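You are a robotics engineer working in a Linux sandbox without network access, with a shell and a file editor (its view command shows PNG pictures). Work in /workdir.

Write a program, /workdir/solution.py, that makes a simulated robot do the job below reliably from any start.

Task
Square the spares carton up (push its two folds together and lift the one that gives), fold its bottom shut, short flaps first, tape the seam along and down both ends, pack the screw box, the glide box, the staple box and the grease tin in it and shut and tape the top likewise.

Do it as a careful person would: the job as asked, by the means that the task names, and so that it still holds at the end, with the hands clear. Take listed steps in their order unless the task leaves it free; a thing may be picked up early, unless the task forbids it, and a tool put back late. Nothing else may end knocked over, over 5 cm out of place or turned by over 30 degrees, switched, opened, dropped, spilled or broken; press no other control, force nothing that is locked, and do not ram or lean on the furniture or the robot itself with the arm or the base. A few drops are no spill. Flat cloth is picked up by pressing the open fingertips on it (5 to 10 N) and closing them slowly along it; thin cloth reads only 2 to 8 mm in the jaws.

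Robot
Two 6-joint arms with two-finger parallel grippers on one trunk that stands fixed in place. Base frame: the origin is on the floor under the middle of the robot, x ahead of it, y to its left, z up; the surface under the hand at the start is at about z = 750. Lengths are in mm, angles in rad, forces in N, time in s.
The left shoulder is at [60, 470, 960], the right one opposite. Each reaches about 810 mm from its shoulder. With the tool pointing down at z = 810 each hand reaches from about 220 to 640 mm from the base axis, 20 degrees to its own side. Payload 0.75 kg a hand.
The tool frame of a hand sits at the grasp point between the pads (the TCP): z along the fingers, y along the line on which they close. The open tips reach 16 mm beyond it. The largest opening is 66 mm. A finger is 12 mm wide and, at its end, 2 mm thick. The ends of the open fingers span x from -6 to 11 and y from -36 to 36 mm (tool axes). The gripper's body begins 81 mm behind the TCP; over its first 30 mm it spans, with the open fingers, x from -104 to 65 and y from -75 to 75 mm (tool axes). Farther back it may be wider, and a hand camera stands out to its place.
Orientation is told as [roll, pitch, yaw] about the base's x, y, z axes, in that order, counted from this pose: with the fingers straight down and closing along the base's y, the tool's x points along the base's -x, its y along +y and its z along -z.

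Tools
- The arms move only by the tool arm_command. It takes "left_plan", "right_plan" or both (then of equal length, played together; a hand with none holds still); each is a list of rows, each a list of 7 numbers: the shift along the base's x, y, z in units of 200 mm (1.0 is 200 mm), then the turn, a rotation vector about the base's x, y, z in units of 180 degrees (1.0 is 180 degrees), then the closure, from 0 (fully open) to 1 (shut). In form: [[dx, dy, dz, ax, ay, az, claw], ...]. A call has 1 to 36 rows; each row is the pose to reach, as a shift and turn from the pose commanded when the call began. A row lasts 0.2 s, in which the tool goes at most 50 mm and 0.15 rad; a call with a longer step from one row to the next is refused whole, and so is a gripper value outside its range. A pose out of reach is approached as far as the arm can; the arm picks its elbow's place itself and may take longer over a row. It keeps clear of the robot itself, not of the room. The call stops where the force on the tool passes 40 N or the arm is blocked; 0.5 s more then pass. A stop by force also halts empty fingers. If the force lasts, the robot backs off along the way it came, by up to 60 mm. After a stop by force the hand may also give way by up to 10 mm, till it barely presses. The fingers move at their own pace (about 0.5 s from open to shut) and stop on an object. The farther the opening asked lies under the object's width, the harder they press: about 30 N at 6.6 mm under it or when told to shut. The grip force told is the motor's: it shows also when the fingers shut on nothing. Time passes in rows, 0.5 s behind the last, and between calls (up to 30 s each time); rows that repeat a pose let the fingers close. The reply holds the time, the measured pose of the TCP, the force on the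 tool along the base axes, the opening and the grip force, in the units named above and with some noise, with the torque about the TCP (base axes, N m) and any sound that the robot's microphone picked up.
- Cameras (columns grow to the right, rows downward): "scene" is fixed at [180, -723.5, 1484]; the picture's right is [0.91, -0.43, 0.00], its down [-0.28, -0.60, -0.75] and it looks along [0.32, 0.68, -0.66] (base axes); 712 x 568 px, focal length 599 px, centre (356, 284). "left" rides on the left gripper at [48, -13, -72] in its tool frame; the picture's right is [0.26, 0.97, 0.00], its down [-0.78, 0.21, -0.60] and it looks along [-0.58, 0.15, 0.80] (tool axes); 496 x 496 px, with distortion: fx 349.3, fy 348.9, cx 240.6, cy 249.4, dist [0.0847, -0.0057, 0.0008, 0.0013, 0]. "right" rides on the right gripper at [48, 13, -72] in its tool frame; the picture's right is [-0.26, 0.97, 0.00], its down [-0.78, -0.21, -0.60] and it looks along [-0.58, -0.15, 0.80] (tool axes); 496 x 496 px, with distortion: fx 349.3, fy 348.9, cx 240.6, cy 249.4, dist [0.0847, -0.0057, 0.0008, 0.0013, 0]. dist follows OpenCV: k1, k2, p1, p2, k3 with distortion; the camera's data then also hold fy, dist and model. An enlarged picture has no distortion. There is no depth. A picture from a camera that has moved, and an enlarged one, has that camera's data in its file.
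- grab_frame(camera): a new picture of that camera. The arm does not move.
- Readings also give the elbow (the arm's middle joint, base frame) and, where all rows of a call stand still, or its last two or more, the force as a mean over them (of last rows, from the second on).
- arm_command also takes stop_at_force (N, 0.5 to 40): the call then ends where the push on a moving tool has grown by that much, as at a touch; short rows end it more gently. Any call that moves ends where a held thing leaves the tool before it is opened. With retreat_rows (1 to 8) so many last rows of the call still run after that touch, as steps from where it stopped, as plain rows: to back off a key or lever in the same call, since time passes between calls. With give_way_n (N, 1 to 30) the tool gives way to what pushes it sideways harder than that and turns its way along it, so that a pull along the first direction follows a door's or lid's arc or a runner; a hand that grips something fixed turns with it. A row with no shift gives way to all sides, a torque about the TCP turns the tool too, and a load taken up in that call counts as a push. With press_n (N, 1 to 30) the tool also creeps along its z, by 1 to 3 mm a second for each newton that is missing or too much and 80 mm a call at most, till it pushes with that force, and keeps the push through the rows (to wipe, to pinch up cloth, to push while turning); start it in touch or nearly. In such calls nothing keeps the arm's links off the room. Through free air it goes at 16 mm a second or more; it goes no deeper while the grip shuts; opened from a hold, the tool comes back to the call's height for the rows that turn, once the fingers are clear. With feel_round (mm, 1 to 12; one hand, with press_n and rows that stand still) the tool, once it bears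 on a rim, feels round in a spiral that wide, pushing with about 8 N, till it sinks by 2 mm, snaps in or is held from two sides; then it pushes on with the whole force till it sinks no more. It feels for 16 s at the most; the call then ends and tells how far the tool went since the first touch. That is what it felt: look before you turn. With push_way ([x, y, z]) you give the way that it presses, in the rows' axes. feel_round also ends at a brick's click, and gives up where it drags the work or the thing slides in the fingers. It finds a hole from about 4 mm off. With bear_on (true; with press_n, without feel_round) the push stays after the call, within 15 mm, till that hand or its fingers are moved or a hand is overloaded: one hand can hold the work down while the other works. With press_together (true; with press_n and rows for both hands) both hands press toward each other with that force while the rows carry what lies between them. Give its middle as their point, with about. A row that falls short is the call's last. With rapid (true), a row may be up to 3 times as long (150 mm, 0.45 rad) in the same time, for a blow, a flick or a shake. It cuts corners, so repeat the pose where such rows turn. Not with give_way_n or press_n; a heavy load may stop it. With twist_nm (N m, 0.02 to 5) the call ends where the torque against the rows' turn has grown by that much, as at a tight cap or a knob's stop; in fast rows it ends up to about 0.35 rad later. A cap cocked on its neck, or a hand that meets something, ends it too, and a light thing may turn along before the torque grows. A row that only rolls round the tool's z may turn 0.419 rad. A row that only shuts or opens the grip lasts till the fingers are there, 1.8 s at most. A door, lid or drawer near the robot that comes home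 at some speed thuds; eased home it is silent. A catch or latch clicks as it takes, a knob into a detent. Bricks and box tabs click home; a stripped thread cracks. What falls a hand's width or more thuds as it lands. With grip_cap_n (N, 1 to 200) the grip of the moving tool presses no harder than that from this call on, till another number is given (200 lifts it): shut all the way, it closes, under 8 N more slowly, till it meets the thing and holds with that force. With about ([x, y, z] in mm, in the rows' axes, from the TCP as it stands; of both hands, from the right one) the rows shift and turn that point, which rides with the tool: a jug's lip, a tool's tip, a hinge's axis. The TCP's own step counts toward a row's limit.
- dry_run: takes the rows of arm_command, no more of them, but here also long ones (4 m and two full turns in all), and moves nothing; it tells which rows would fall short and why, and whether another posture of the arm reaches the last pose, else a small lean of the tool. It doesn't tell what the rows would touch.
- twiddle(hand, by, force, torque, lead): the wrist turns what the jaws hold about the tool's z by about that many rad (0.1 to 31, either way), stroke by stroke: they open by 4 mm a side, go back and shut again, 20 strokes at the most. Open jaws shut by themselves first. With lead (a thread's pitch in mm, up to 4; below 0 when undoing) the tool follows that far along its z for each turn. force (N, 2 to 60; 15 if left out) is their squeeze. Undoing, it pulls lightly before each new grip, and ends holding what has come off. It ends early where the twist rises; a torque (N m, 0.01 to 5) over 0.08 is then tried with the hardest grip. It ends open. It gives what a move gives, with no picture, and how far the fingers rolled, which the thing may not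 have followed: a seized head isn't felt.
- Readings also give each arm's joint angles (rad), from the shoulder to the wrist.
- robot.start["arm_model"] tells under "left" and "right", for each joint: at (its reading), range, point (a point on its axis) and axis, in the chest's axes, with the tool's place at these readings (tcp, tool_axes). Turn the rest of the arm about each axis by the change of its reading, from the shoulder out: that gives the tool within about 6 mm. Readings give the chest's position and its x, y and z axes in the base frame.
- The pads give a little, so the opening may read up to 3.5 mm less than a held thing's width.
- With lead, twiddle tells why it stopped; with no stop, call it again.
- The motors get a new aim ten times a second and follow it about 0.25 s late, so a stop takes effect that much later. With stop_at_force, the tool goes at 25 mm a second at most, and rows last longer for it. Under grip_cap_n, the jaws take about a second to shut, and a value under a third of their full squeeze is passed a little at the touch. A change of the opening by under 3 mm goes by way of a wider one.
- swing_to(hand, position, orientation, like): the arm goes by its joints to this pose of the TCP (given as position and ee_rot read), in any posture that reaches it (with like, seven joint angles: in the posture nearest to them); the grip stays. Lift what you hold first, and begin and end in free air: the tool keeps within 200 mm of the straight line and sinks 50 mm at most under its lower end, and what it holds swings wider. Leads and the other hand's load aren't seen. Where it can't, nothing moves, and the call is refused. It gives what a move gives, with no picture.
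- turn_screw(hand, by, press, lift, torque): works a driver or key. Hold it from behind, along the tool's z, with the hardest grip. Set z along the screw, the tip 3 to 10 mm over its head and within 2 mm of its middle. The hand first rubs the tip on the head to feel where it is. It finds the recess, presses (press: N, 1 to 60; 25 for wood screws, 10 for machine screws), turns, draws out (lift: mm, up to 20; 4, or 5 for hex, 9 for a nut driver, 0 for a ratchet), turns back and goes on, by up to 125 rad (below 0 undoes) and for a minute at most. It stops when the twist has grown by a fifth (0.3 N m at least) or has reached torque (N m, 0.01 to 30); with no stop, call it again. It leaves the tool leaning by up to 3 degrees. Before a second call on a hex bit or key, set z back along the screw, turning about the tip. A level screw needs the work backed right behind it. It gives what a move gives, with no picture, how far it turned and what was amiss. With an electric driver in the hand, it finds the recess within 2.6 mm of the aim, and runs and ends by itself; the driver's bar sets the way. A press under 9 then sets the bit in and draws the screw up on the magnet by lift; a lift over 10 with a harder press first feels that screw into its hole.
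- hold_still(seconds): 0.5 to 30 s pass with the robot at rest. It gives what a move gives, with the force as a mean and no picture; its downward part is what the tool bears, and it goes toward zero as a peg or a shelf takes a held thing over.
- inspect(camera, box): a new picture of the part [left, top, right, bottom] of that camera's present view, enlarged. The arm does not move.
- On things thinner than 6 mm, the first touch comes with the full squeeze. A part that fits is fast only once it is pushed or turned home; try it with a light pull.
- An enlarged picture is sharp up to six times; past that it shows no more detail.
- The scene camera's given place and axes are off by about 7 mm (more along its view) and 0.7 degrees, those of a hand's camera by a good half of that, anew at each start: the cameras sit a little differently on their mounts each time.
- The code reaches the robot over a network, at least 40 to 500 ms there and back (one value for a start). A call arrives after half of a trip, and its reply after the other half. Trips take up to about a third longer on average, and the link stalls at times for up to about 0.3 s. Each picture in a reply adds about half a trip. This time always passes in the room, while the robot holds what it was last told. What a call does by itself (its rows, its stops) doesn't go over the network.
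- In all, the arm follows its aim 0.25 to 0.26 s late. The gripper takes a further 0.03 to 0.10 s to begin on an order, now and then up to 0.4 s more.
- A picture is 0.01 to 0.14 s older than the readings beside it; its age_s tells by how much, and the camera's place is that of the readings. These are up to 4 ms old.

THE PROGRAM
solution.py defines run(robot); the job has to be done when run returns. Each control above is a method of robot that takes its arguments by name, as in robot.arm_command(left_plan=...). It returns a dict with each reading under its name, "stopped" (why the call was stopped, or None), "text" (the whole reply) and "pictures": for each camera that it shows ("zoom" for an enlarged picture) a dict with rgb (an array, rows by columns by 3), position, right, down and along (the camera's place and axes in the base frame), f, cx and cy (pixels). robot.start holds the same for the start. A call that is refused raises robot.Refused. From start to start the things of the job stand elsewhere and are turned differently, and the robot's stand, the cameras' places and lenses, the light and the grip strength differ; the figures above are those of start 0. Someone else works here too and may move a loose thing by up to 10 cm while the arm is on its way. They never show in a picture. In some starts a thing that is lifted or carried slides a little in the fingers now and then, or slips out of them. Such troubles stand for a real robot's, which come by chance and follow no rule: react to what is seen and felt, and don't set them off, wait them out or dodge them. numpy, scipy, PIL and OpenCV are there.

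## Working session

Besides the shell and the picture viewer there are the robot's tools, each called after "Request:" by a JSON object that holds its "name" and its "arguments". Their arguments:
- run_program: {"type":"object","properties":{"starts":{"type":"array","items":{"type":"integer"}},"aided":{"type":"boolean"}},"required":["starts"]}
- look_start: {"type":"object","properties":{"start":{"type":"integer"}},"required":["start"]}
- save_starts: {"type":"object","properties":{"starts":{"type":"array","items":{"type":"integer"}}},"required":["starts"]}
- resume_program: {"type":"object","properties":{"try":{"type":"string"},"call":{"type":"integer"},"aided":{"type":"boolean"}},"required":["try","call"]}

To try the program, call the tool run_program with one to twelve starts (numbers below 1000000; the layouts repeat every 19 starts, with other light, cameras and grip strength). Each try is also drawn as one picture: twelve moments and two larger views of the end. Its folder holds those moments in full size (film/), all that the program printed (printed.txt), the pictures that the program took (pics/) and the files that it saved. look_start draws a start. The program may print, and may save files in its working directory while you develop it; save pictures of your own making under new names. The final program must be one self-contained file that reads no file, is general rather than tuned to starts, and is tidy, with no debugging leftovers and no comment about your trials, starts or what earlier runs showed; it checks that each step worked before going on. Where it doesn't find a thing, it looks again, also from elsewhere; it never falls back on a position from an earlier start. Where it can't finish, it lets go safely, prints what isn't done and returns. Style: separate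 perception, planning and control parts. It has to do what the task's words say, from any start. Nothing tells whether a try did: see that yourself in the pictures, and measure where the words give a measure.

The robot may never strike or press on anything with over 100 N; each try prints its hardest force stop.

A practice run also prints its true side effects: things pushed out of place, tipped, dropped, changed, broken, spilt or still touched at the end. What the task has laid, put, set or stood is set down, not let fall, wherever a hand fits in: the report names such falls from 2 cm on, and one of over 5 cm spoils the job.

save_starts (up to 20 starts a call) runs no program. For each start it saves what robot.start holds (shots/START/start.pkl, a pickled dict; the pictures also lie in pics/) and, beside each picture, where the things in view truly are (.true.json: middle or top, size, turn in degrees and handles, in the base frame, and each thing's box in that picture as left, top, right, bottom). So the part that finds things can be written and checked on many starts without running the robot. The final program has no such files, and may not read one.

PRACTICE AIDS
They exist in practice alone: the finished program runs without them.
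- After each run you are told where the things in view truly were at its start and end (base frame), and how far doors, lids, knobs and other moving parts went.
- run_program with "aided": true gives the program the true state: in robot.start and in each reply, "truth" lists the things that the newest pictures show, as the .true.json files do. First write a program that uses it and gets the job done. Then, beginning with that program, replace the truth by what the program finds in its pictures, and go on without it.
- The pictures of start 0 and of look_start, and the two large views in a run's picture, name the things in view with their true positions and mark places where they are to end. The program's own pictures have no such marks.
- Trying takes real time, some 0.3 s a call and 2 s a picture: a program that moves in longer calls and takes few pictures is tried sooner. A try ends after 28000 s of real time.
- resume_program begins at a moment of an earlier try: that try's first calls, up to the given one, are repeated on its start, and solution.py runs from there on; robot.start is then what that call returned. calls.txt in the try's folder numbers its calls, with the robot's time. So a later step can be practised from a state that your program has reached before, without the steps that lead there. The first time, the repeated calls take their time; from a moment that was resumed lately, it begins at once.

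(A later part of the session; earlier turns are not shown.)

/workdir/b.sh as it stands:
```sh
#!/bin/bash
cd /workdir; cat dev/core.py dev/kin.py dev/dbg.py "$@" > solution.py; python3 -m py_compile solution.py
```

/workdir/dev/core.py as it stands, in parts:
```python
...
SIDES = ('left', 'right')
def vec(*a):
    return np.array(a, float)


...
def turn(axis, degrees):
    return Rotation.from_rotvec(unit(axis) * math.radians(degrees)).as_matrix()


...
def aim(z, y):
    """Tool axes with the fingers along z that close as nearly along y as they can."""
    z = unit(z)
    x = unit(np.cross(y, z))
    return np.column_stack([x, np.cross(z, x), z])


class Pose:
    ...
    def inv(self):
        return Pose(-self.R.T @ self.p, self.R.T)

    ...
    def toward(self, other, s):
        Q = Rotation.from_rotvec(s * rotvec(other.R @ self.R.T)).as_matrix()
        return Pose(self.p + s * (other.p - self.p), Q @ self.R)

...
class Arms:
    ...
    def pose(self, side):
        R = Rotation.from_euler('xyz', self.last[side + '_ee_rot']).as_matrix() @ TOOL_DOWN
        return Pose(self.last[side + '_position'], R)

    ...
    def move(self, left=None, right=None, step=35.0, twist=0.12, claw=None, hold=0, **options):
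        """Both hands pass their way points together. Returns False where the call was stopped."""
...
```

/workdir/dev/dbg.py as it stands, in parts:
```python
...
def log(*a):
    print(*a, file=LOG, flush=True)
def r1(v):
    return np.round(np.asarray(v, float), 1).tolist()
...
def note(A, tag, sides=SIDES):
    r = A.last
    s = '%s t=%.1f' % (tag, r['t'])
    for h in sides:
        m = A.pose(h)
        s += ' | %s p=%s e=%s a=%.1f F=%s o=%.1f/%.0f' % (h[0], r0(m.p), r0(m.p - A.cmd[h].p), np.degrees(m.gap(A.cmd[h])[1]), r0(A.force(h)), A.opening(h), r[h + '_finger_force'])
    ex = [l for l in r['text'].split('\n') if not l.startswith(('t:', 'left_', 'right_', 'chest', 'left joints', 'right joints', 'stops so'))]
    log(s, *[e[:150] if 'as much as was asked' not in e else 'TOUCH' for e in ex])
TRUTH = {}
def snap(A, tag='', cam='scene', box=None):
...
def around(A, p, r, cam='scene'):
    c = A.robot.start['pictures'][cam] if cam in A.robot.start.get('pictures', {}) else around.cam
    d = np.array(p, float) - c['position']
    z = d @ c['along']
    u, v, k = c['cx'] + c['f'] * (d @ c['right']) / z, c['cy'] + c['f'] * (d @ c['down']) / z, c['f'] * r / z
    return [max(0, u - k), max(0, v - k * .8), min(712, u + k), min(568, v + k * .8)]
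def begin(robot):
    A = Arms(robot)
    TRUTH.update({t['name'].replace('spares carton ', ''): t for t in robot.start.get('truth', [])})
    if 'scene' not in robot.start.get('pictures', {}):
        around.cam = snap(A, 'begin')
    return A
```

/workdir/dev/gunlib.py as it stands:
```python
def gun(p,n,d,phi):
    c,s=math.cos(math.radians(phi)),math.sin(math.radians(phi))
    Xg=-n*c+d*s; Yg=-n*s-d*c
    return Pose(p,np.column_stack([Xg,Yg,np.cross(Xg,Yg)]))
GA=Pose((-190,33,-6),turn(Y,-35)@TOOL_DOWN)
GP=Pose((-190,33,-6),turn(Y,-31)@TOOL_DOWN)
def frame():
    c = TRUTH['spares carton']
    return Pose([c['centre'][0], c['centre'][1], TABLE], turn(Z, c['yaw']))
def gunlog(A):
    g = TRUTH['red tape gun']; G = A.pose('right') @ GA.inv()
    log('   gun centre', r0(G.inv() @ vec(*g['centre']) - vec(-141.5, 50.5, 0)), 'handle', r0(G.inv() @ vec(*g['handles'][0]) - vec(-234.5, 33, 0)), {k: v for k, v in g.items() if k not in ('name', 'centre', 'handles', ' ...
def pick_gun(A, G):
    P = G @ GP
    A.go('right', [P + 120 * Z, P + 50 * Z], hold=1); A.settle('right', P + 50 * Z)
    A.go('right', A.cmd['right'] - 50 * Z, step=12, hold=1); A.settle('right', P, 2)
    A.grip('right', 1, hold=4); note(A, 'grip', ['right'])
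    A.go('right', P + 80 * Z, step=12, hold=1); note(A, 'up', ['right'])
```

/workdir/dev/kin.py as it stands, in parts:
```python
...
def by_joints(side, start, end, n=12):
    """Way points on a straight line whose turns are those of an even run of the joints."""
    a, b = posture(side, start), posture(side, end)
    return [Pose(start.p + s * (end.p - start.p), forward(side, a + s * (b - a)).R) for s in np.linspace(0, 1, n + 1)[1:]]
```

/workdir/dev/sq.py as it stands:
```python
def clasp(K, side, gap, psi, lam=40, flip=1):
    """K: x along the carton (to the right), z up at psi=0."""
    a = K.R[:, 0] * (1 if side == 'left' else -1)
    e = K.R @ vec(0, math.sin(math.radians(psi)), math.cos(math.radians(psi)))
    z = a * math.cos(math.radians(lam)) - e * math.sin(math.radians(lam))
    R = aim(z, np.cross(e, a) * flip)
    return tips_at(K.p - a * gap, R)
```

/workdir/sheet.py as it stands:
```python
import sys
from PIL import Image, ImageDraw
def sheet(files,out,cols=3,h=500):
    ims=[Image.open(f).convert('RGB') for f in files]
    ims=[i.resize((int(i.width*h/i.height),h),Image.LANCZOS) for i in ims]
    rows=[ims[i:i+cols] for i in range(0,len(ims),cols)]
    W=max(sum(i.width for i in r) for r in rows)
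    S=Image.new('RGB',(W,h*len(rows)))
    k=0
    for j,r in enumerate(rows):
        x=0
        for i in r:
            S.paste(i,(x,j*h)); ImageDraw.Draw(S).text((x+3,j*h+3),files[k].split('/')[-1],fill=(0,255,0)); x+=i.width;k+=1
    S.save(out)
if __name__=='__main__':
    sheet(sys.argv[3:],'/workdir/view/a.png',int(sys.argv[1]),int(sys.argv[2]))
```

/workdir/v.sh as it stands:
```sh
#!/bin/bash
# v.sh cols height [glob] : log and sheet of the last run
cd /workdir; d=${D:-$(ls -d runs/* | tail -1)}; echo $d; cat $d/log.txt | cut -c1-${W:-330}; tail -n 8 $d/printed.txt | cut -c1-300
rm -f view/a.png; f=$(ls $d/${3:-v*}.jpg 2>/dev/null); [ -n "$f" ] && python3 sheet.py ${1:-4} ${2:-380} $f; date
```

View /workdir/view/a.png

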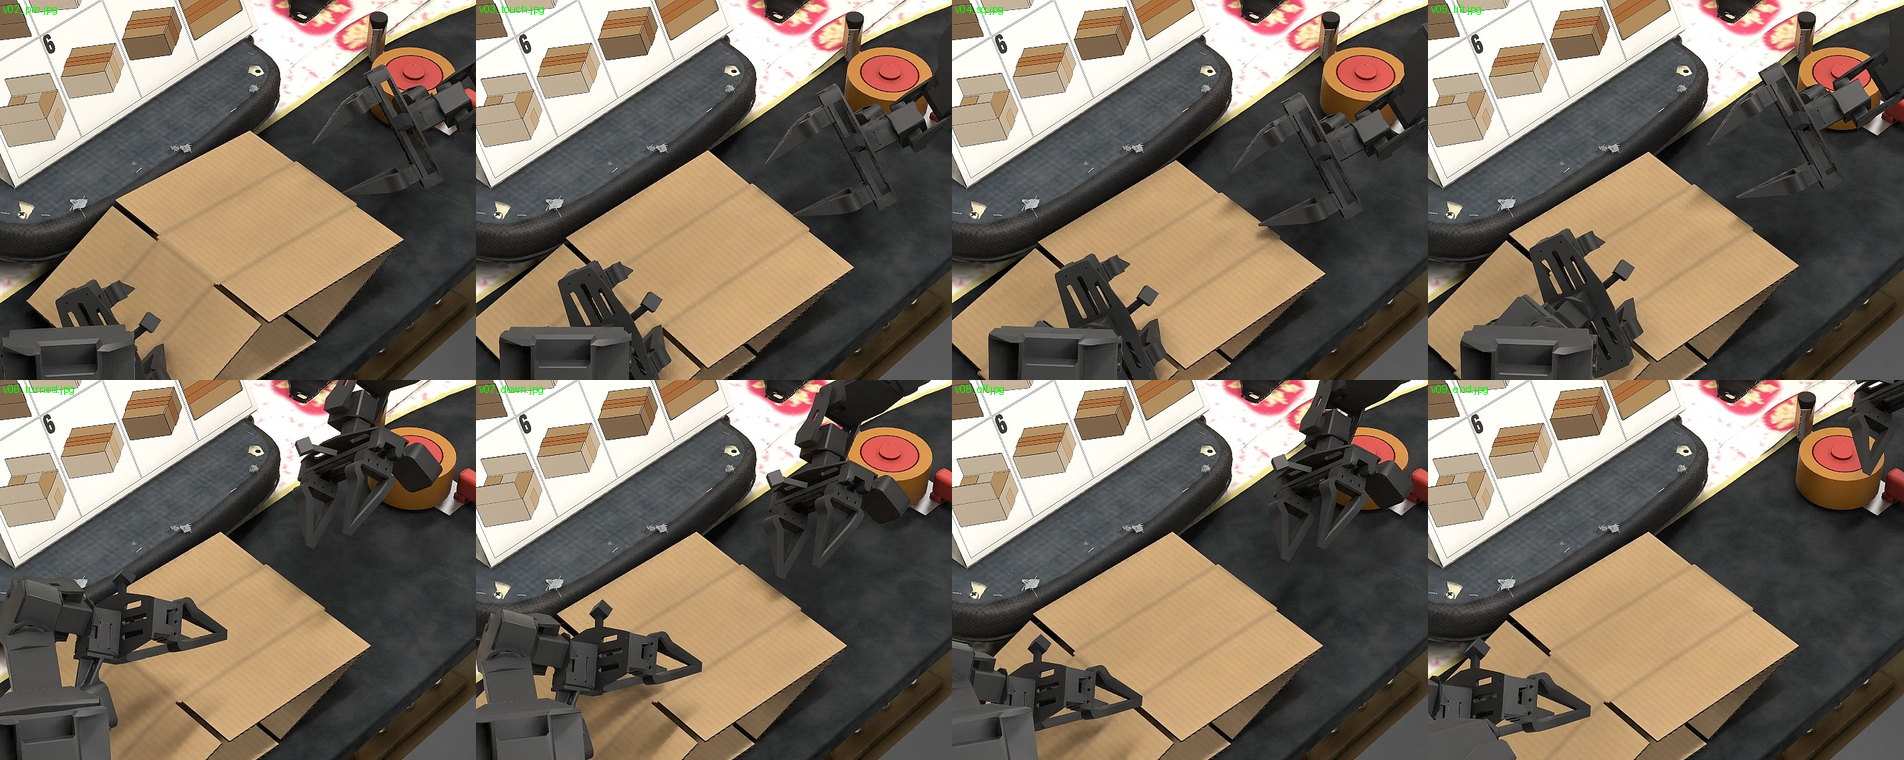

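```bash
cd /workdir
cat > dev/e8.py <<'EOF'
def square(A):
    C = frame()
    u, v = C.R[:, 0], C.R[:, 1]
    box = around(A, C @ vec(20, 0, 60), 290)
    eL, eR = vec(3, -2, 16), vec(3, -33, 16)
    def L(a, z, t=30):
        Q = turn(v, -t) @ aim(-Z, -u); return Pose(C @ vec(a, 0, z) - Q @ eL, Q)
    def R(a, z, t=18):
        Q = turn(v, t) @ aim(-Z, -u); return Pose(C @ vec(a, 0, z) - Q @ eR, Q)
    tip = lambda: np.array([C.inv() @ (A.pose('left') @ eL), C.inv() @ (A.pose('right') @ eR)])
    A.move([L(-124, 150), L(-124, 30)], [R(274, 150), R(274, 30)], hold=1, claw={'left': 1})
    A.move(L(-124, -12), R(274, -12), step=8, hold=2)
    zl, zr = tip()[:, 2]; log('floor', r1(tip())); zl -= 2; z0 = vec(0, 0, 1) * [[zl], [zr]]
    hl, hr = 4, 9.3
    A.move(L(-124, 14), R(274, 20), step=10)
    for a, b in ((-114, 264), (-109, 259)):
        for k in range(3):
            l, r = tip(); dl, dr = C.R @ (vec(a, 0, zl + hl) - l), C.R @ (vec(b, 0, zr + hr) - r)
            if max(abs(dl[2]), abs(dr[2])) < .7 and max(abs(dl[1]), abs(dr[1])) < 2: break
            A.move(A.cmd['left'] + dl, A.cmd['right'] + dr, step=5, hold=1)
    log(r1(tip() - z0))
    A.move(A.cmd['left'] + 38 * u - 18 * v, A.cmd['right'] - 44 * u - 6 * v, step=4, hold=1); note(A, 'push'); log(r1(tip() - z0))
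    A.go('right', A.cmd['right'] + 60 * Z - 4 * u, step=4, hold=2); snap(A, 'lift', box=box); log(r1(tip() - z0))
    if TRUTH['left wall']['now'] < 6: return
    def corner(d, push, rise, lean=18):
        t = math.radians(d); return R(112 + 150 * math.cos(t) - push, zr + 150 * math.sin(t) + rise, lean)
    ds = np.linspace(35, 75, 5)
    A.move([L(-102, zl + 3, 30 + (d - 35) / 8) for d in ds], [corner(d, 8, 7 - (d - 35) / 8, 18 - (d - 35) / 5) for d in ds], step=10, hold=1); note(A, '75'); snap(A, '75', box=box); log(r1(tip() - z0))
    A.go('right', corner(78, 8, -16, 9), step=10, hold=1); note(A, 'press'); log(r1(tip() - z0))
    A.go('left', [L(-130, 40, 35), L(-260, 230, 35)]); snap(A, 'loff', box=box)
    for top in (110, 135):
        A.go('right', [corner(d, 4, -16 + max(0, d - 110) * .2, 9) for d in np.linspace(top - 25, top, 4)], step=10, hold=2); note(A, str(top), ['right']); snap(A, str(top), box=box); log(r1(tip() - z0))
    A.go('right', [corner(d, 0, 10 + (135 - d), 9) for d in np.linspace(135, 90, 5)], step=12, hold=4); snap(A, 'rel', box=box)
    return True
def both(A, L, R, tol=1.5, tries=3):
    for _ in range(tries):
        ms = {s: p.p - A.pose(s).p for s, p in zip(SIDES, (L, R))}
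        if max(np.linalg.norm(m) for m in ms.values()) < tol: break
        A.move(A.cmd['left'] + ms['left'], A.cmd['right'] + ms['right'], step=8, hold=1)
def stand(A):
    C = frame(); u, v = C.R[:, 0], C.R[:, 1]
    K = Pose(C @ vec(75 * math.cos(math.radians(TRUTH['left wall']['now'])), 0, 80), C.R)
    box = around(A, K.p + vec(0, 0, 50), 260)
    P = lambda K, g, psi: [clasp(K, s, g, psi, 35, -1) for s in SIDES]
    l, r = P(K, 165, -45)
    A.move(by_joints('left', A.cmd['left'], l + 130 * Z) + [l], by_joints('right', A.cmd['right'], r + 130 * Z) + [r], hold=1, claw={'left': 0, 'right': 0}); note(A, 'pre')
    both(A, l, r); snap(A, 'pre', box=box)
    ol, orr = A.cmd['left'].p - l.p, A.cmd['right'].p - r.p
    def go(*ks, **o):
        w = [P(*k) for k in ks]
        A.move([a + ol for a, b in w], [b + orr for a, b in w], **o)
        log('  ', [r1(ks[-1][0].inv() @ (A.pose(s) @ vec(0, 0, 16))) for s in SIDES])
    go((K, 97, -45), step=10, hold=1); note(A, 'sq'); snap(A, 'sq', box=box)
    ol[2] = orr[2] = 0
    M = Pose((390, -110, 925), C.R)
    go((K + 50 * Z, 97, -45), step=15, hold=1); note(A, 'lift'); snap(A, 'lift', box=box)
    go(*[((K + 50 * Z).toward(M, min(1, 2 * s)), 97, -45 + 90 * s) for s in np.linspace(0, 1, 13)[1:]], hold=1); note(A, 'turned'); snap(A, 'turned', box=box)
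    go((M - 58 * Z, 97, 45), step=10, hold=1); note(A, 'down'); snap(A, 'down', box=box)
    go((M - 58 * Z, 150, 45), step=10, hold=4); note(A, 'off')
    A.move(A.cmd['left'] + vec(-60, 100, 100), A.cmd['right'] + vec(-60, -100, 100)); snap(A, 'end', box=box)
    log(TRUTH['spares carton'], TRUTH['inside'] if 'inside' in TRUTH else '')
def run(robot):
    A = begin(robot)
    if square(A): stand(A)
EOF
./b.sh dev/gunlib.py dev/sq.py dev/e8.py
```

```text
(no output)
```

Request:
{"name": "run_program", "arguments": {"starts": [16], "aided": true}}

```text
start 16: the program ran to its end; ended at 81 s after 38 calls; force stops 1, the hardest at 45 N; side effects: none; picture: runs/026_start16/film.png
truly, at the start (base frame, mm): spares carton middle [421.0, -57.0, 752.0], turned -90.0 degrees; screw box middle [372.0, 225.0, 771.0], turned 2.0 degrees; spares carton inside top [379.0, -57.0, 828.0], turned -90.0 degrees; glide box middle [460.0, 333.0, 781.0], turned 2.0 degrees; staple box middle [464.0, 231.0, 768.0], turned 2.0 degrees; grease tin middle [368.0, 329.0, 774.0], turned 2.0 degrees; spares carton front bottom flap middle [335.0, -57.0, 752.0], turned to 0.0 degrees (shut 90.0, open 0.0); spares carton left bottom flap middle [338.0, -22.0, 758.0], turned to 0.0 degrees (shut 90.0, open 0.0); spares carton back bottom flap middle [335.0, -207.0, 761.0], turned to 0.0 degrees (shut 90.0, open 0.0); spares carton left wall middle [421.0, -22.0, 758.0], turned to 2.0 degrees (shut 90.0, open 0.0); spares carton back wall middle [421.0, -207.0, 761.0], turned to 178.0 degrees (shut 90.0, open 0.0); spares carton front top flap middle [507.0, -57.0, 752.0], turned to 0.0 degrees (shut 90.0, open 0.0); spares carton left top flap middle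 [503.0, -22.0, 758.0], turned to 0.0 degrees (shut 90.0, open 0.0); spares carton back top flap middle [508.0, -207.0, 761.0], turned to 0.0 degrees (shut 90.0, open 0.0); picking tray middle [416.0, 279.0, 757.0], turned 2.0 degrees; screw middle [636.0, 24.0, 821.0], turned -90.0 degrees
truly, at the end (base frame, mm): spares carton middle [329.0, -91.0, 752.0], turned -102.0 degrees; screw box middle [372.0, 225.0, 771.0], turned 2.0 degrees; glide box middle [460.0, 333.0, 781.0], turned 2.0 degrees; staple box middle [464.0, 231.0, 768.0], turned 2.0 degrees; grease tin middle [368.0, 329.0, 774.0], turned 2.0 degrees; spares carton left bottom flap middle [270.0, 27.0, 828.0], turned to 1.4 degrees (shut 90.0, open 0.0); spares carton left wall middle [350.0, 11.0, 829.0], turned to 84.5 degrees (shut 90.0, open 0.0); spares carton right top flap middle [385.0, -224.0, 828.0], turned to 0.6 degrees (shut 90.0, open 0.0); spares carton right wall middle [304.0, -208.0, 828.0], turned to 84.5 degrees (shut 90.0, open 0.0); spares carton left top flap middle [431.0, -7.0, 828.0], turned to 0.9 degrees (shut 90.0, open 0.0); spares carton back bottom flap middle [241.0, -87.0, 905.0], turned to 0.0 degrees (shut 90.0, open 0.0); spares carton back wall middle [326.0, -105.0, 905.0], turned to 95.5 degrees (shut 90.0, open 0.0); picking tray middle [416.0, 279.0, 757.0], turned 2.0 degrees; spares carton right bottom flap middle [223.0, -190.0, 828.0], turned to 0.2 degrees (shut 90.0, open 0.0); spares carton back top flap middle [410.0, -123.0, 905.0], turned to -0.0 degrees (shut 90.0, open 0.0); red tape gun middle [459.0, -530.0, 779.0], turned 0.0 degrees
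truly, parts that move: spares carton front bottom flap turns from 90 (shut) to 0 (open) degrees: 0 at the start, 0 to 1.2 on the way, 1.2 at the end; spares carton left bottom flap turns from 90 (shut) to 0 (open) degrees: 0 at the start, 0 to 1.6 on the way, 1.4 at the end; spares carton back bottom flap turns from 90 (shut) to 0 (open) degrees: 0 at the start, 0 to 0 on the way, 0 at the end; spares carton left wall turns from 90 (shut) to 0 (open) degrees: 2 at the start, 2 to 135 on the way, 84.5 at the end; spares carton back wall turns from 90 (shut) to 0 (open) degrees: 178 at the start, 45 to 178 on the way, 95.5 at the end; spares carton front top flap turns from 90 (shut) to 0 (open) degrees: 0 at the start, 0 to 3.8 on the way, 1.2 at the end; spares carton left top flap turns from 90 (shut) to 0 (open) degrees: 0 at the start, -0.1 to 2.2 on the way, 0.9 at the end; spares carton back top flap turns from 90 (shut) to 0 (open) degrees: 0 at the start, 0 to 0 on the way, -0 at the end
```

```bash
cd /workdir && W=200 ./v.sh 4 360
```

```text
runs/026_start16
floor [[-124.1, 0.2, 8.7], [272.3, -1.4, 0.9]]
[[-109.7, 0.8, 2.7], [260.3, -0.7, 8.3]]
push t=19.9 | l p=436,60,771 e=30,41,-4 a=3.3 F=-16,32,16 o=0.0/0 | r p=432,-290,783 e=15,-48,-2 a=4.2 F=-14,-27,13 o=66.0/0
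[[-107.7, 12.6, 1.4], [259.9, 6.4, 7.4]]
  snap 1 lift bbf=0 btf=0 bw=158.6 fbf=0 ftf=0 lbf=0 ltf=0 lw=21.4 rbf=-0 | ton 433,-59,752 y-91 t0
[[-106.9, 14.1, 1.3], [249.7, 6.2, 57.0]]
75 t=29.7 | l p=435,66,768 e=11,10,-3 a=1.4 F=10,-3,0 o=0.0/0 | r p=430,-177,918 e=6,-7,-2 a=0.7 F=-9,-9,0 o=65.9/0
  snap 2 75 bbf=0 btf=0 bw=107.1 fbf=0 ftf=0.1 lbf=0 ltf=0 lw=72.9 rbf=-0 | ton 431,-57,753 y-90 t0
[[-111.8, 11.3, -0.3], [150.4, 5.9, 145.5]]
press t=32.0 | l p=435,66,768 e=11,10,-3 a=1.4 F=9,-2,-1 o=0.0/0 | r p=431,-170,919 e=7,-8,16 a=1.2 F=-12,-12,22 o=65.9/0
[[-111.9, 11.1, -0.4], [142.7, 7.2, 147.1]]
  snap 3 loff bbf=0 btf=0 bw=104.4 fbf=0 ftf=0.2 lbf=0 lw=75.6 rbf=-0 rw=75.6 | ton 431,-56,752 y-90 t0
110 t=39.0 | r p=429,-76,915 e=5,7,18 a=3.2 F=-2,-1,14 o=64.9/0
  snap 4 110 bbf=0 btf=0 bw=68.2 fbf=0.1 ftf=0.2 lbf=0 lw=111.8 rbf=-0 rtf=-0 rw=111.8 | ton 431,-56,752 y-90 t0
[[-259.5, 0.4, 214.1], [48.9, 6.7, 142.3]]
135 t=43.1 | r p=432,-35,881 e=8,-6,14 a=0.9 F=-13,-16,17 o=65.9/0
  snap 5 135 bbf=0 btf=0 bw=45 fbf=0.1 ftf=0.2 ltf=0 lw=135 rbf=-0 rtf=-0 rw=135 | ton 428,-67,752 y-90 t0
[[-259.4, 0.4, 215.2], [8.0, 8.7, 109.1]]
  snap 6 rel bbf=0 btf=0 bw=95.4 fbf=0.1 lbf=0 ltf=0 lw=84.6 rbf=-0 rw=84.6 | ton 428,-67,752 y-89 t0
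pre t=56.2 | l p=418,106,838 e=-1,2,1 a=1.2 F=-1,2,4 o=65.9/0 | r p=427,-252,840 e=3,0,4 a=1.6 F=2,1,4 o=65.9/0
  snap 7 pre bbf=0 btf=0 bw=95.4 fbf=0.1 lbf=0 ltf=0 lw=84.6 rbf=-0 rw=84.6 | ton 428,-67,752 y-89 t0
   [[-118.6, 19.3, 0.0], [131.1, 15.6, -4.4]]
sq t=62.1 | l p=438,57,837 e=16,25,-1 a=3.3 F=-18,30,18 o=65.7/0 | r p=439,-217,832 e=18,-33,-1 a=5.1 F=-14,-26,12 o=65.8/0
  snap 8 sq bbf=0 btf=0 bw=93.8 fbf=0.1 ftf=0.2 lbf=0 ltf=0 lw=86.3 rbf=-0 rw=86.2 | ton 446,-75,752 y-89 t0
   [[-121.8, 21.5, -26.8], [127.1, 16.1, -12.4]]
lift t=64.8 | l p=440,60,861 e=18,28,-26 a=5.2 F=4,7,-11 o=65.8/0 | r p=439,-213,875 e=19,-29,-12 a=5.4 F=1,-12,-7 o=65.8/0
  snap 9 lift bbf=0 btf=0 bw=97.4 fbf=0.1 ftf=-0 lbf=0 ltf=0 lw=82.6 rbf=-0 rw=82.6 | ton 447,-73,784 y-90 t5
   [[-96.9, 3.5, -2.9], [99.0, -1.2, -1.2]]
turned t=71.5 | l p=398,0,929 e=1,3,-2 a=1.8 F=-10,7,1 o=65.9/1 | r p=397,-222,931 e=2,-1,-1 a=1.7 F=-10,-2,2 o=65.9/0
  snap 10 turned bbf=-0 bw=53.4 fbf=1.1 ftf=1.6 lbf=0.3 ltf=-0.1 lw=126.6 rbf=-0 rtf=0.9 rw=126.6 | ton 371,-117,865 y-121 t57
   [[-95.3, 4.3, 1.4], [97.9, 1.5, 4.2]]
down t=74.5 | l p=399,-2,875 e=2,2,2 a=1.5 F=1,1,4 o=65.9/0 | r p=400,-221,878 e=5,0,5 a=1.7 F=1,-2,5 o=65.6/0
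  snap 11 down bbf=-0 bw=51.1 fbf=1.2 ftf=3.8 lbf=1.6 ltf=2.2 lw=128.9 rbf=-0 rtf=-0.4 rw=128.9 | ton 364,-111,854 y-117 t53
   [[-147.7, 2.1, -12.2], [148.5, -0.2, -1.5]]
off t=78.2 | l p=396,51,862 e=0,1,-12 a=2.1 F=10,-7,-7 o=65.8/0 | r p=399,-271,872 e=3,2,-1 a=1.1 F=5,1,-2 o=66.1/0
  snap 12 end bbf=0 btf=-0 bw=95.5 lbf=1.4 ltf=0.9 lw=84.5 rbf=0.2 rtf=0.6 rw=84.5 | ton 329,-91,752 y-102 t0
{'name': 'spares carton', 'centre': [329.0, -91.0, 752.0], 'size': [220.0, 96.0, 4.0], 'yaw': -102.0, 'tilt': 0, 'foot_top_z': [750.0, 753.0]} {'name': 'spares carton inside', 'top': [287.0, -83.0, 82
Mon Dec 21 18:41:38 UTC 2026
```

View /workdir/view/a.png

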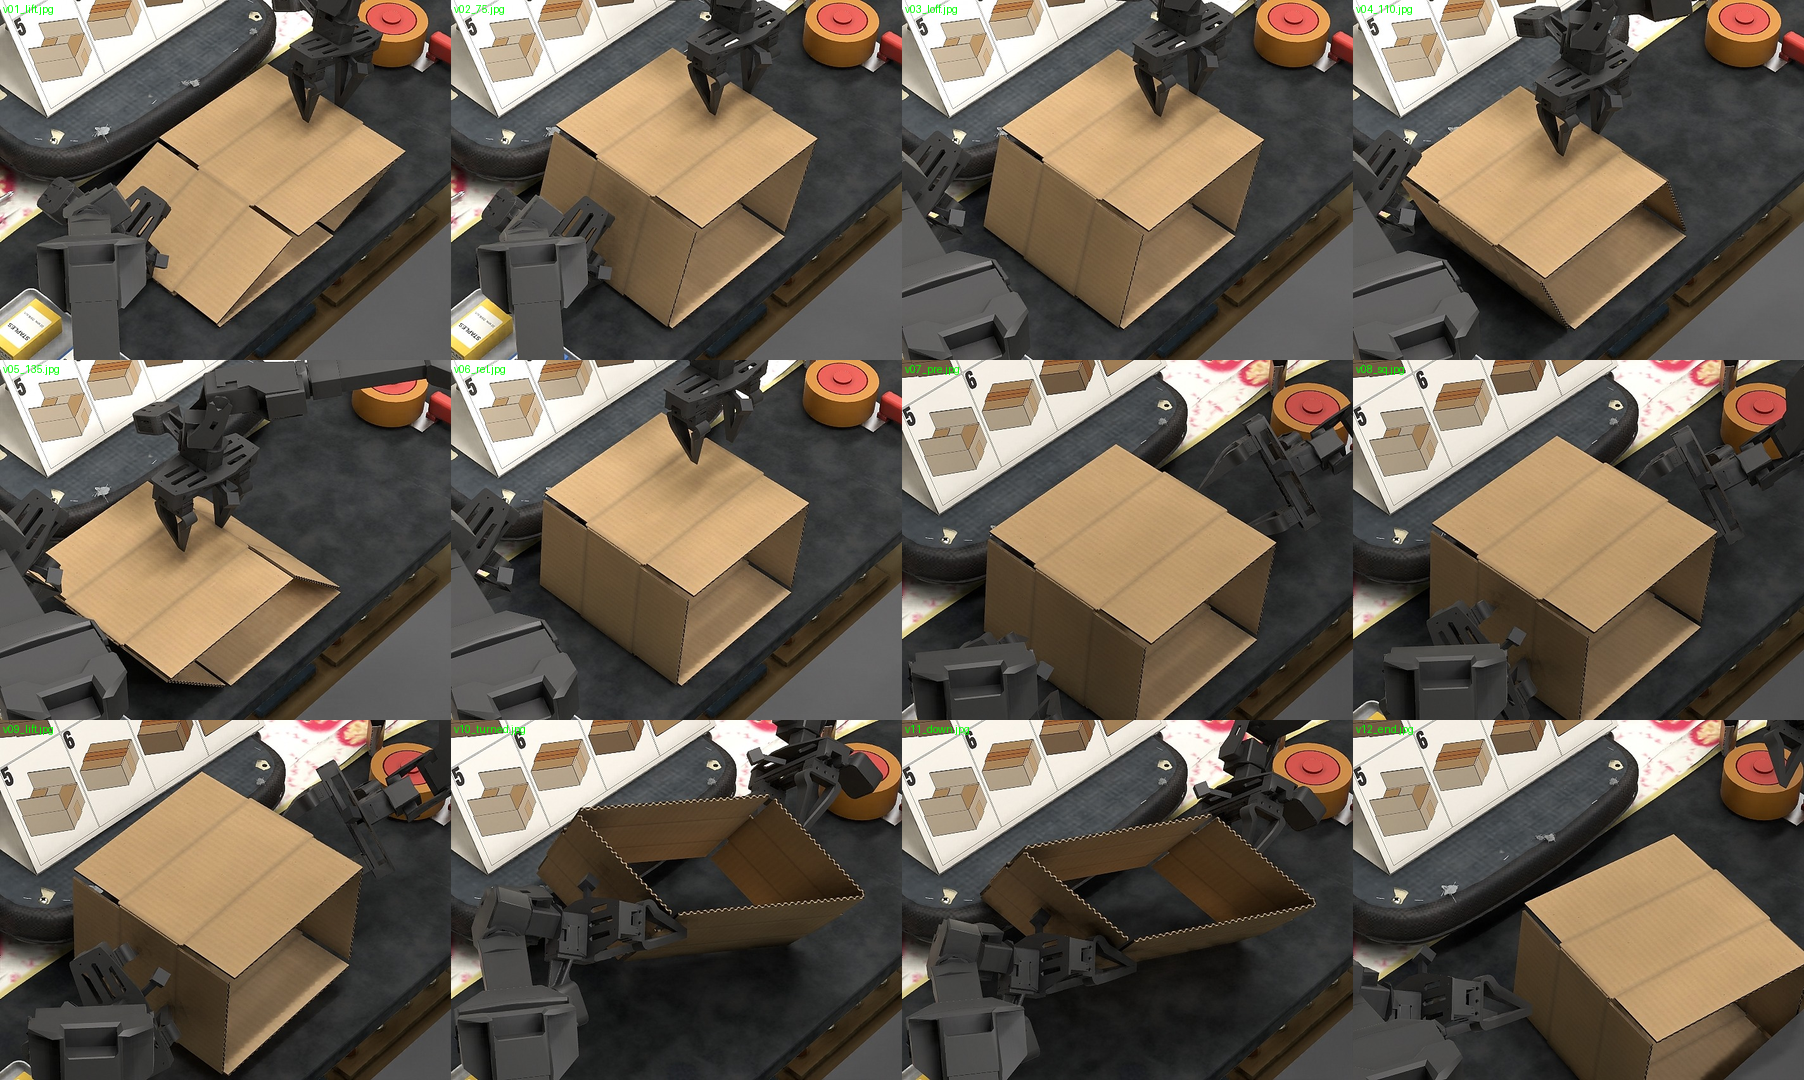

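```bash
cd /workdir && sed -n 20,30p runs/026_start16/calls.txt; cat > dev/e9.py <<'EOF'
def both(A, L, R, tol=1.5, tries=3):
    for _ in range(tries):
        ms = {s: p.p - A.pose(s).p for s, p in zip(SIDES, (L, R))}
        if max(np.linalg.norm(m) for m in ms.values()) < tol: break
        A.move(A.cmd['left'] + ms['left'], A.cmd['right'] + ms['right'], step=8, hold=1)
def stand(A):
    C = frame(); u, v = C.R[:, 0], C.R[:, 1]
    K = Pose(C @ vec(75 * math.cos(math.radians(TRUTH['left wall']['now'])), 0, 80), C.R)
    box = around(A, K.p + vec(0, 0, 50), 240)
    P = lambda K, g, psi: [clasp(K, s, g, psi, 35, -1) for s in SIDES]
    l, r = P(K, 165, -45)
    A.move(by_joints('left', A.cmd['left'], l + 130 * Z) + [l], by_joints('right', A.cmd['right'], r + 130 * Z) + [r], hold=1, claw={'left': 0, 'right': 0}); note(A, 'pre')
    def go(*ks, **o):
        w = [P(*k) for k in ks]
        A.move([a for a, b in w], [b for a, b in w], **o)
        log('  ', [r1(ks[-1][0].inv() @ (A.pose(s) @ vec(0, 0, 16))) for s in SIDES])
    go((K, 122, -45), step=10, hold=1); note(A, 'near'); snap(A, 'L', 'left'); snap(A, 'R', 'right')
    G = 108
    go((K, G, -45), step=10, hold=1); note(A, 'sq'); snap(A, 'L', 'left'); snap(A, 'R', 'right')
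    M = Pose((390, -110, 925), C.R)
    go((K + 60 * Z, G, -45), step=15, hold=1); note(A, 'lift'); snap(A, 'lift', box=box)
    for k in range(3):
        go(*[((K + 60 * Z).toward(M, min(1, 2 * s)), G, -45 + 90 * s) for s in np.linspace(k / 3, (k + 1) / 3, 5)[1:]], hold=1); note(A, 'turned'); snap(A, 'turned', box=box)
    snap(A, 'L', 'left'); snap(A, 'R', 'right')
    go((M - 58 * Z, G, 45), step=10, hold=1); note(A, 'down'); snap(A, 'down', box=box)
    go((M - 58 * Z, 150, 45), step=10, hold=4); note(A, 'off')
    A.move(A.cmd['left'] + vec(-60, 100, 100), A.cmd['right'] + vec(-60, -100, 100)); snap(A, 'end', box=box)
    log(TRUTH['spares carton'], TRUTH['inside'] if 'inside' in TRUTH else '')
def run(robot):
    A = begin(robot); A.claw['left'] = 1
    stand(A)
EOF
./b.sh dev/gunlib.py dev/sq.py dev/e9.py
```

```text
20 43.1 s arm_command
21 43.5 s inspect
22 48.7 s arm_command
23 49.2 s inspect
24 56.2 s arm_command
25 57.5 s arm_command
26 58.9 s arm_command
27 59.3 s inspect
28 62.1 s arm_command
29 62.6 s inspect
30 64.8 s arm_command
```

Request:
{"name": "resume_program", "arguments": {"try": "026_start16", "call": 23, "aided": true}}

```text
start 16: the program ran to its end; ended at 85 s after 23 calls; force stops 1, the hardest at 45 N; side effects: none; picture: runs/027_start16/film.png
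truly, at the start (base frame, mm): spares carton middle [421.0, -57.0, 752.0], turned -90.0 degrees; screw box middle [372.0, 225.0, 771.0], turned 2.0 degrees; spares carton inside top [379.0, -57.0, 828.0], turned -90.0 degrees; glide box middle [460.0, 333.0, 781.0], turned 2.0 degrees; staple box middle [464.0, 231.0, 768.0], turned 2.0 degrees; grease tin middle [368.0, 329.0, 774.0], turned 2.0 degrees; spares carton front bottom flap middle [335.0, -57.0, 752.0], turned to 0.0 degrees (shut 90.0, open 0.0); spares carton left bottom flap middle [338.0, -22.0, 758.0], turned to 0.0 degrees (shut 90.0, open 0.0); spares carton back bottom flap middle [335.0, -207.0, 761.0], turned to 0.0 degrees (shut 90.0, open 0.0); spares carton left wall middle [421.0, -22.0, 758.0], turned to 2.0 degrees (shut 90.0, open 0.0); spares carton back wall middle [421.0, -207.0, 761.0], turned to 178.0 degrees (shut 90.0, open 0.0); spares carton front top flap middle [507.0, -57.0, 752.0], turned to 0.0 degrees (shut 90.0, open 0.0); spares carton left top flap middle [503.0, -22.0, 758.0], turned to 0.0 degrees (shut 90.0, open 0.0); spares carton back top flap middle [508.0, -207.0, 761.0], turned to 0.0 degrees (shut 90.0, open 0.0); picking tray middle [416.0, 279.0, 757.0], turned 2.0 degrees; screw middle [636.0, 24.0, 821.0], turned -90.0 degrees
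truly, at the end (base frame, mm): spares carton middle [318.0, -107.0, 874.0], turned -100.0 degrees; screw box middle [372.0, 225.0, 771.0], turned 2.0 degrees; spares carton inside top [394.0, -120.0, 916.0], turned -100.0 degrees; glide box middle [460.0, 333.0, 781.0], turned 2.0 degrees; staple box middle [464.0, 231.0, 768.0], turned 2.0 degrees; grease tin middle [368.0, 329.0, 774.0], turned 2.0 degrees; spares carton right bottom flap middle [375.0, -221.0, 956.0], turned to -0.0 degrees (shut 90.0, open 0.0); spares carton left bottom flap middle [415.0, -1.0, 956.0], turned to 0.0 degrees (shut 90.0, open 0.0); spares carton right wall middle [375.0, -221.0, 874.0], turned to 97.5 degrees (shut 90.0, open 0.0); spares carton left wall middle [415.0, -1.0, 874.0], turned to 97.5 degrees (shut 90.0, open 0.0); spares carton left top flap middle [415.0, -1.0, 792.0], turned to 0.0 degrees (shut 90.0, open 0.0); spares carton right top flap middle [375.0, -221.0, 792.0], turned to -0.0 degrees (shut 90.0, open 0.0); spares carton front bottom flap middle [318.0, -107.0, 960.0], turned to 0.1 degrees (shut 90.0, open 0.0); picking tray middle [416.0, 279.0, 757.0], turned 2.0 degrees; spares carton back bottom flap middle [472.0, -115.0, 960.0], turned to 0.0 degrees (shut 90.0, open 0.0); red tape gun middle [459.0, -530.0, 779.0], turned 0.0 degrees
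truly, parts that move: spares carton front bottom flap turns from 90 (shut) to 0 (open) degrees: 0 at the start, 0 to 0.1 on the way, 0.1 at the end; spares carton left bottom flap turns from 90 (shut) to 0 (open) degrees: 0 at the start, 0 to 0 on the way, 0 at the end; spares carton back bottom flap turns from 90 (shut) to 0 (open) degrees: 0 at the start, 0 to 0 on the way, 0 at the end; spares carton left wall turns from 90 (shut) to 0 (open) degrees: 2 at the start, 2 to 135 on the way, 97.5 at the end; spares carton back wall turns from 90 (shut) to 0 (open) degrees: 178 at the start, 45 to 178 on the way, 82.5 at the end; spares carton front top flap turns from 90 (shut) to 0 (open) degrees: 0 at the start, 0 to 0.3 on the way, 0.2 at the end; spares carton left top flap turns from 90 (shut) to 0 (open) degrees: 0 at the start, 0 to 0 on the way, 0 at the end; spares carton back top flap turns from 90 (shut) to 0 (open) degrees: 0 at the start, 0 to 0.4 on the way, 0.4 at the end
```

```bash
cd /workdir && W=170 ./v.sh 4 380 'v[01]*_[LRlted]*'
```

```text
runs/027_start16
  snap 1 begin bbf=0 btf=0 bw=95.9 ftf=0.2 lbf=0 ltf=0 lw=84.1 rbf=-0 rw=84.1 | ton 427,-68,752 y-90 t0
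pre t=55.2 | l p=419,104,845 e=-2,2,8 a=1.8 F=0,1,5 o=66.0/0 | r p=420,-257,852 e=0,-3,15 a=1.7 F=2,0,4 o=65.9/0
   [[-125.6, -0.2, 5.2], [126.6, -3.4, 10.8]]
near t=57.4 | l p=420,63,842 e=-1,3,6 a=1.8 F=-6,6,4 o=66.0/0 | r p=417,-215,848 e=-4,-4,11 a=1.8 F=-6,-4,4 o=65.9/0
  snap 2 L bbf=0 btf=0 bw=95.4 fbf=0.1 ftf=0.2 lbf=0 ltf=0 lw=84.6 rbf=-0 rw=84.6 | ton 427,-68,752 y-89 t0
  snap 3 R bbf=0 btf=0 bw=95.4 fbf=0.1 lbf=0 ltf=0 lw=84.6 rbf=-0 rtf=-0 rw=84.6 | ton 427,-68,752 y-89 t0
   [[-123.0, 8.4, 5.0], [127.3, 6.6, 11.4]]
sq t=60.3 | l p=428,60,842 e=8,15,5 a=3.1 F=-7,14,7 o=65.7/0 | r p=426,-216,848 e=6,-19,12 a=3.7 F=-7,-12,6 o=65.8/0
  snap 4 L bbf=0 btf=0 bw=93.6 fbf=0.1 lbf=0 ltf=0 lw=86.5 rbf=-0 rtf=-0 rw=86.5 | ton 436,-72,752 y-89 t0
  snap 5 R bbf=0 btf=0 bw=93.6 fbf=0.1 lbf=0 ltf=0 lw=86.5 rbf=-0 rtf=-0 rw=86.5 | ton 437,-72,752 y-89 t0
   [[-124.9, 9.5, -13.6], [125.3, 4.9, -0.4]]
lift t=63.6 | l p=430,62,884 e=9,16,-13 a=4.4 F=3,4,-9 o=65.6/0 | r p=425,-214,897 e=4,-17,0 a=4.0 F=-1,-7,-7 o=66.1/0
  snap 6 lift bbf=0 btf=0 bw=94 fbf=0.1 ftf=0.2 lbf=0 ltf=0 lw=86 rbf=-0 rtf=-0 rw=86 | ton 434,-72,796 y-90 t2
   [[-123.4, 11.0, -11.0], [120.7, 2.5, 0.2]]
turned t=67.1 | l p=410,37,912 e=11,15,-10 a=4.4 F=-2,6,-5 o=65.7/0 | r p=402,-232,923 e=2,-12,1 a=3.6 F=-1,-4,-7 o=66.1/0
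  snap 7 turned bbf=0 btf=0 bw=87.3 fbf=0.1 ftf=0.3 lbf=0 ltf=0 lw=92.7 rbf=-0 rtf=-0 rw=92.7 | ton 361,-106,825 y-94 t32
   [[-119.9, 7.4, 0.2], [119.9, 2.8, 9.2]]
turned t=70.5 | l p=400,23,935 e=7,11,1 a=3.0 F=-11,12,0 o=65.7/0 | r p=395,-243,944 e=2,-12,10 a=3.0 F=-9,-6,0 o=66.1/0
  snap 8 turned bbf=0 btf=0 bw=87.4 fbf=0.1 ftf=0.3 lbf=0 ltf=0 lw=92.6 rbf=-0 rtf=-0 rw=92.6 | ton 309,-121,876 y-91 t61
   [[-116.5, 6.0, 1.3], [117.8, 1.7, 9.2]]
turned t=74.0 | l p=402,19,933 e=6,8,2 a=2.4 F=-10,9,1 o=65.7/0 | r p=398,-241,941 e=2,-10,10 a=2.4 F=-9,-4,1 o=66.1/0
  snap 9 turned bbf=0 btf=0 bw=72.4 fbf=0.1 ftf=0.3 lbf=0 ltf=0 lw=107.6 rbf=-0 rtf=-0 rw=107.6 | ton 311,-127,922 y-99 t89
  snap 10 L bbf=0 btf=0 bw=72.4 fbf=0.1 ftf=0.3 lbf=0 ltf=0 lw=107.6 rbf=-0 rtf=-0 rw=107.6 | ton 311,-127,922 y-99 t89
  snap 11 R bbf=0 btf=0 bw=72.3 fbf=0.1 ftf=0.3 lbf=0 ltf=0 lw=107.7 rbf=-0 rtf=-0 rw=107.7 | ton 312,-127,922 y-99 t89
   [[-113.8, 4.9, 9.6], [115.3, 1.8, 14.6]]
down t=78.4 | l p=401,17,884 e=5,5,10 a=2.1 F=1,2,4 o=65.7/0 | r p=398,-238,889 e=2,-7,15 a=2.0 F=2,-3,3 o=66.1/0
  snap 12 down bbf=0 btf=0.4 bw=73 fbf=0.1 ftf=0.2 lbf=0 ltf=0 lw=107 rbf=-0 rtf=-0 rw=107 | ton 319,-116,879 y-103 t89
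   [[-151.8, -2.2, -4.6], [151.6, -0.9, 9.5]]
off t=81.8 | l p=394,54,869 e=-2,1,-4 a=2.7 F=10,-7,-6 o=65.7/0 | r p=396,-274,883 e=-1,-1,10 a=1.9 F=5,1,-2 o=66.1/0
  snap 13 end bbf=0 bw=82.5 fbf=0.1 lbf=0 ltf=0 lw=97.5 rbf=-0 rtf=-0 rw=97.5 | ton 318,-107,874 y-100 t90 | gun 459,-530,779 y0 t0
{'name': 'spares carton', 'centre': [318.0, -107.0, 874.0], 'size': [220.0, 96.0, 4.0], 'yaw': -100.0, 'tilt': 90, 'foot_top_z': [826.0, 922.0]} {'name': 'spares carton i
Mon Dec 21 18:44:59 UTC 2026
```

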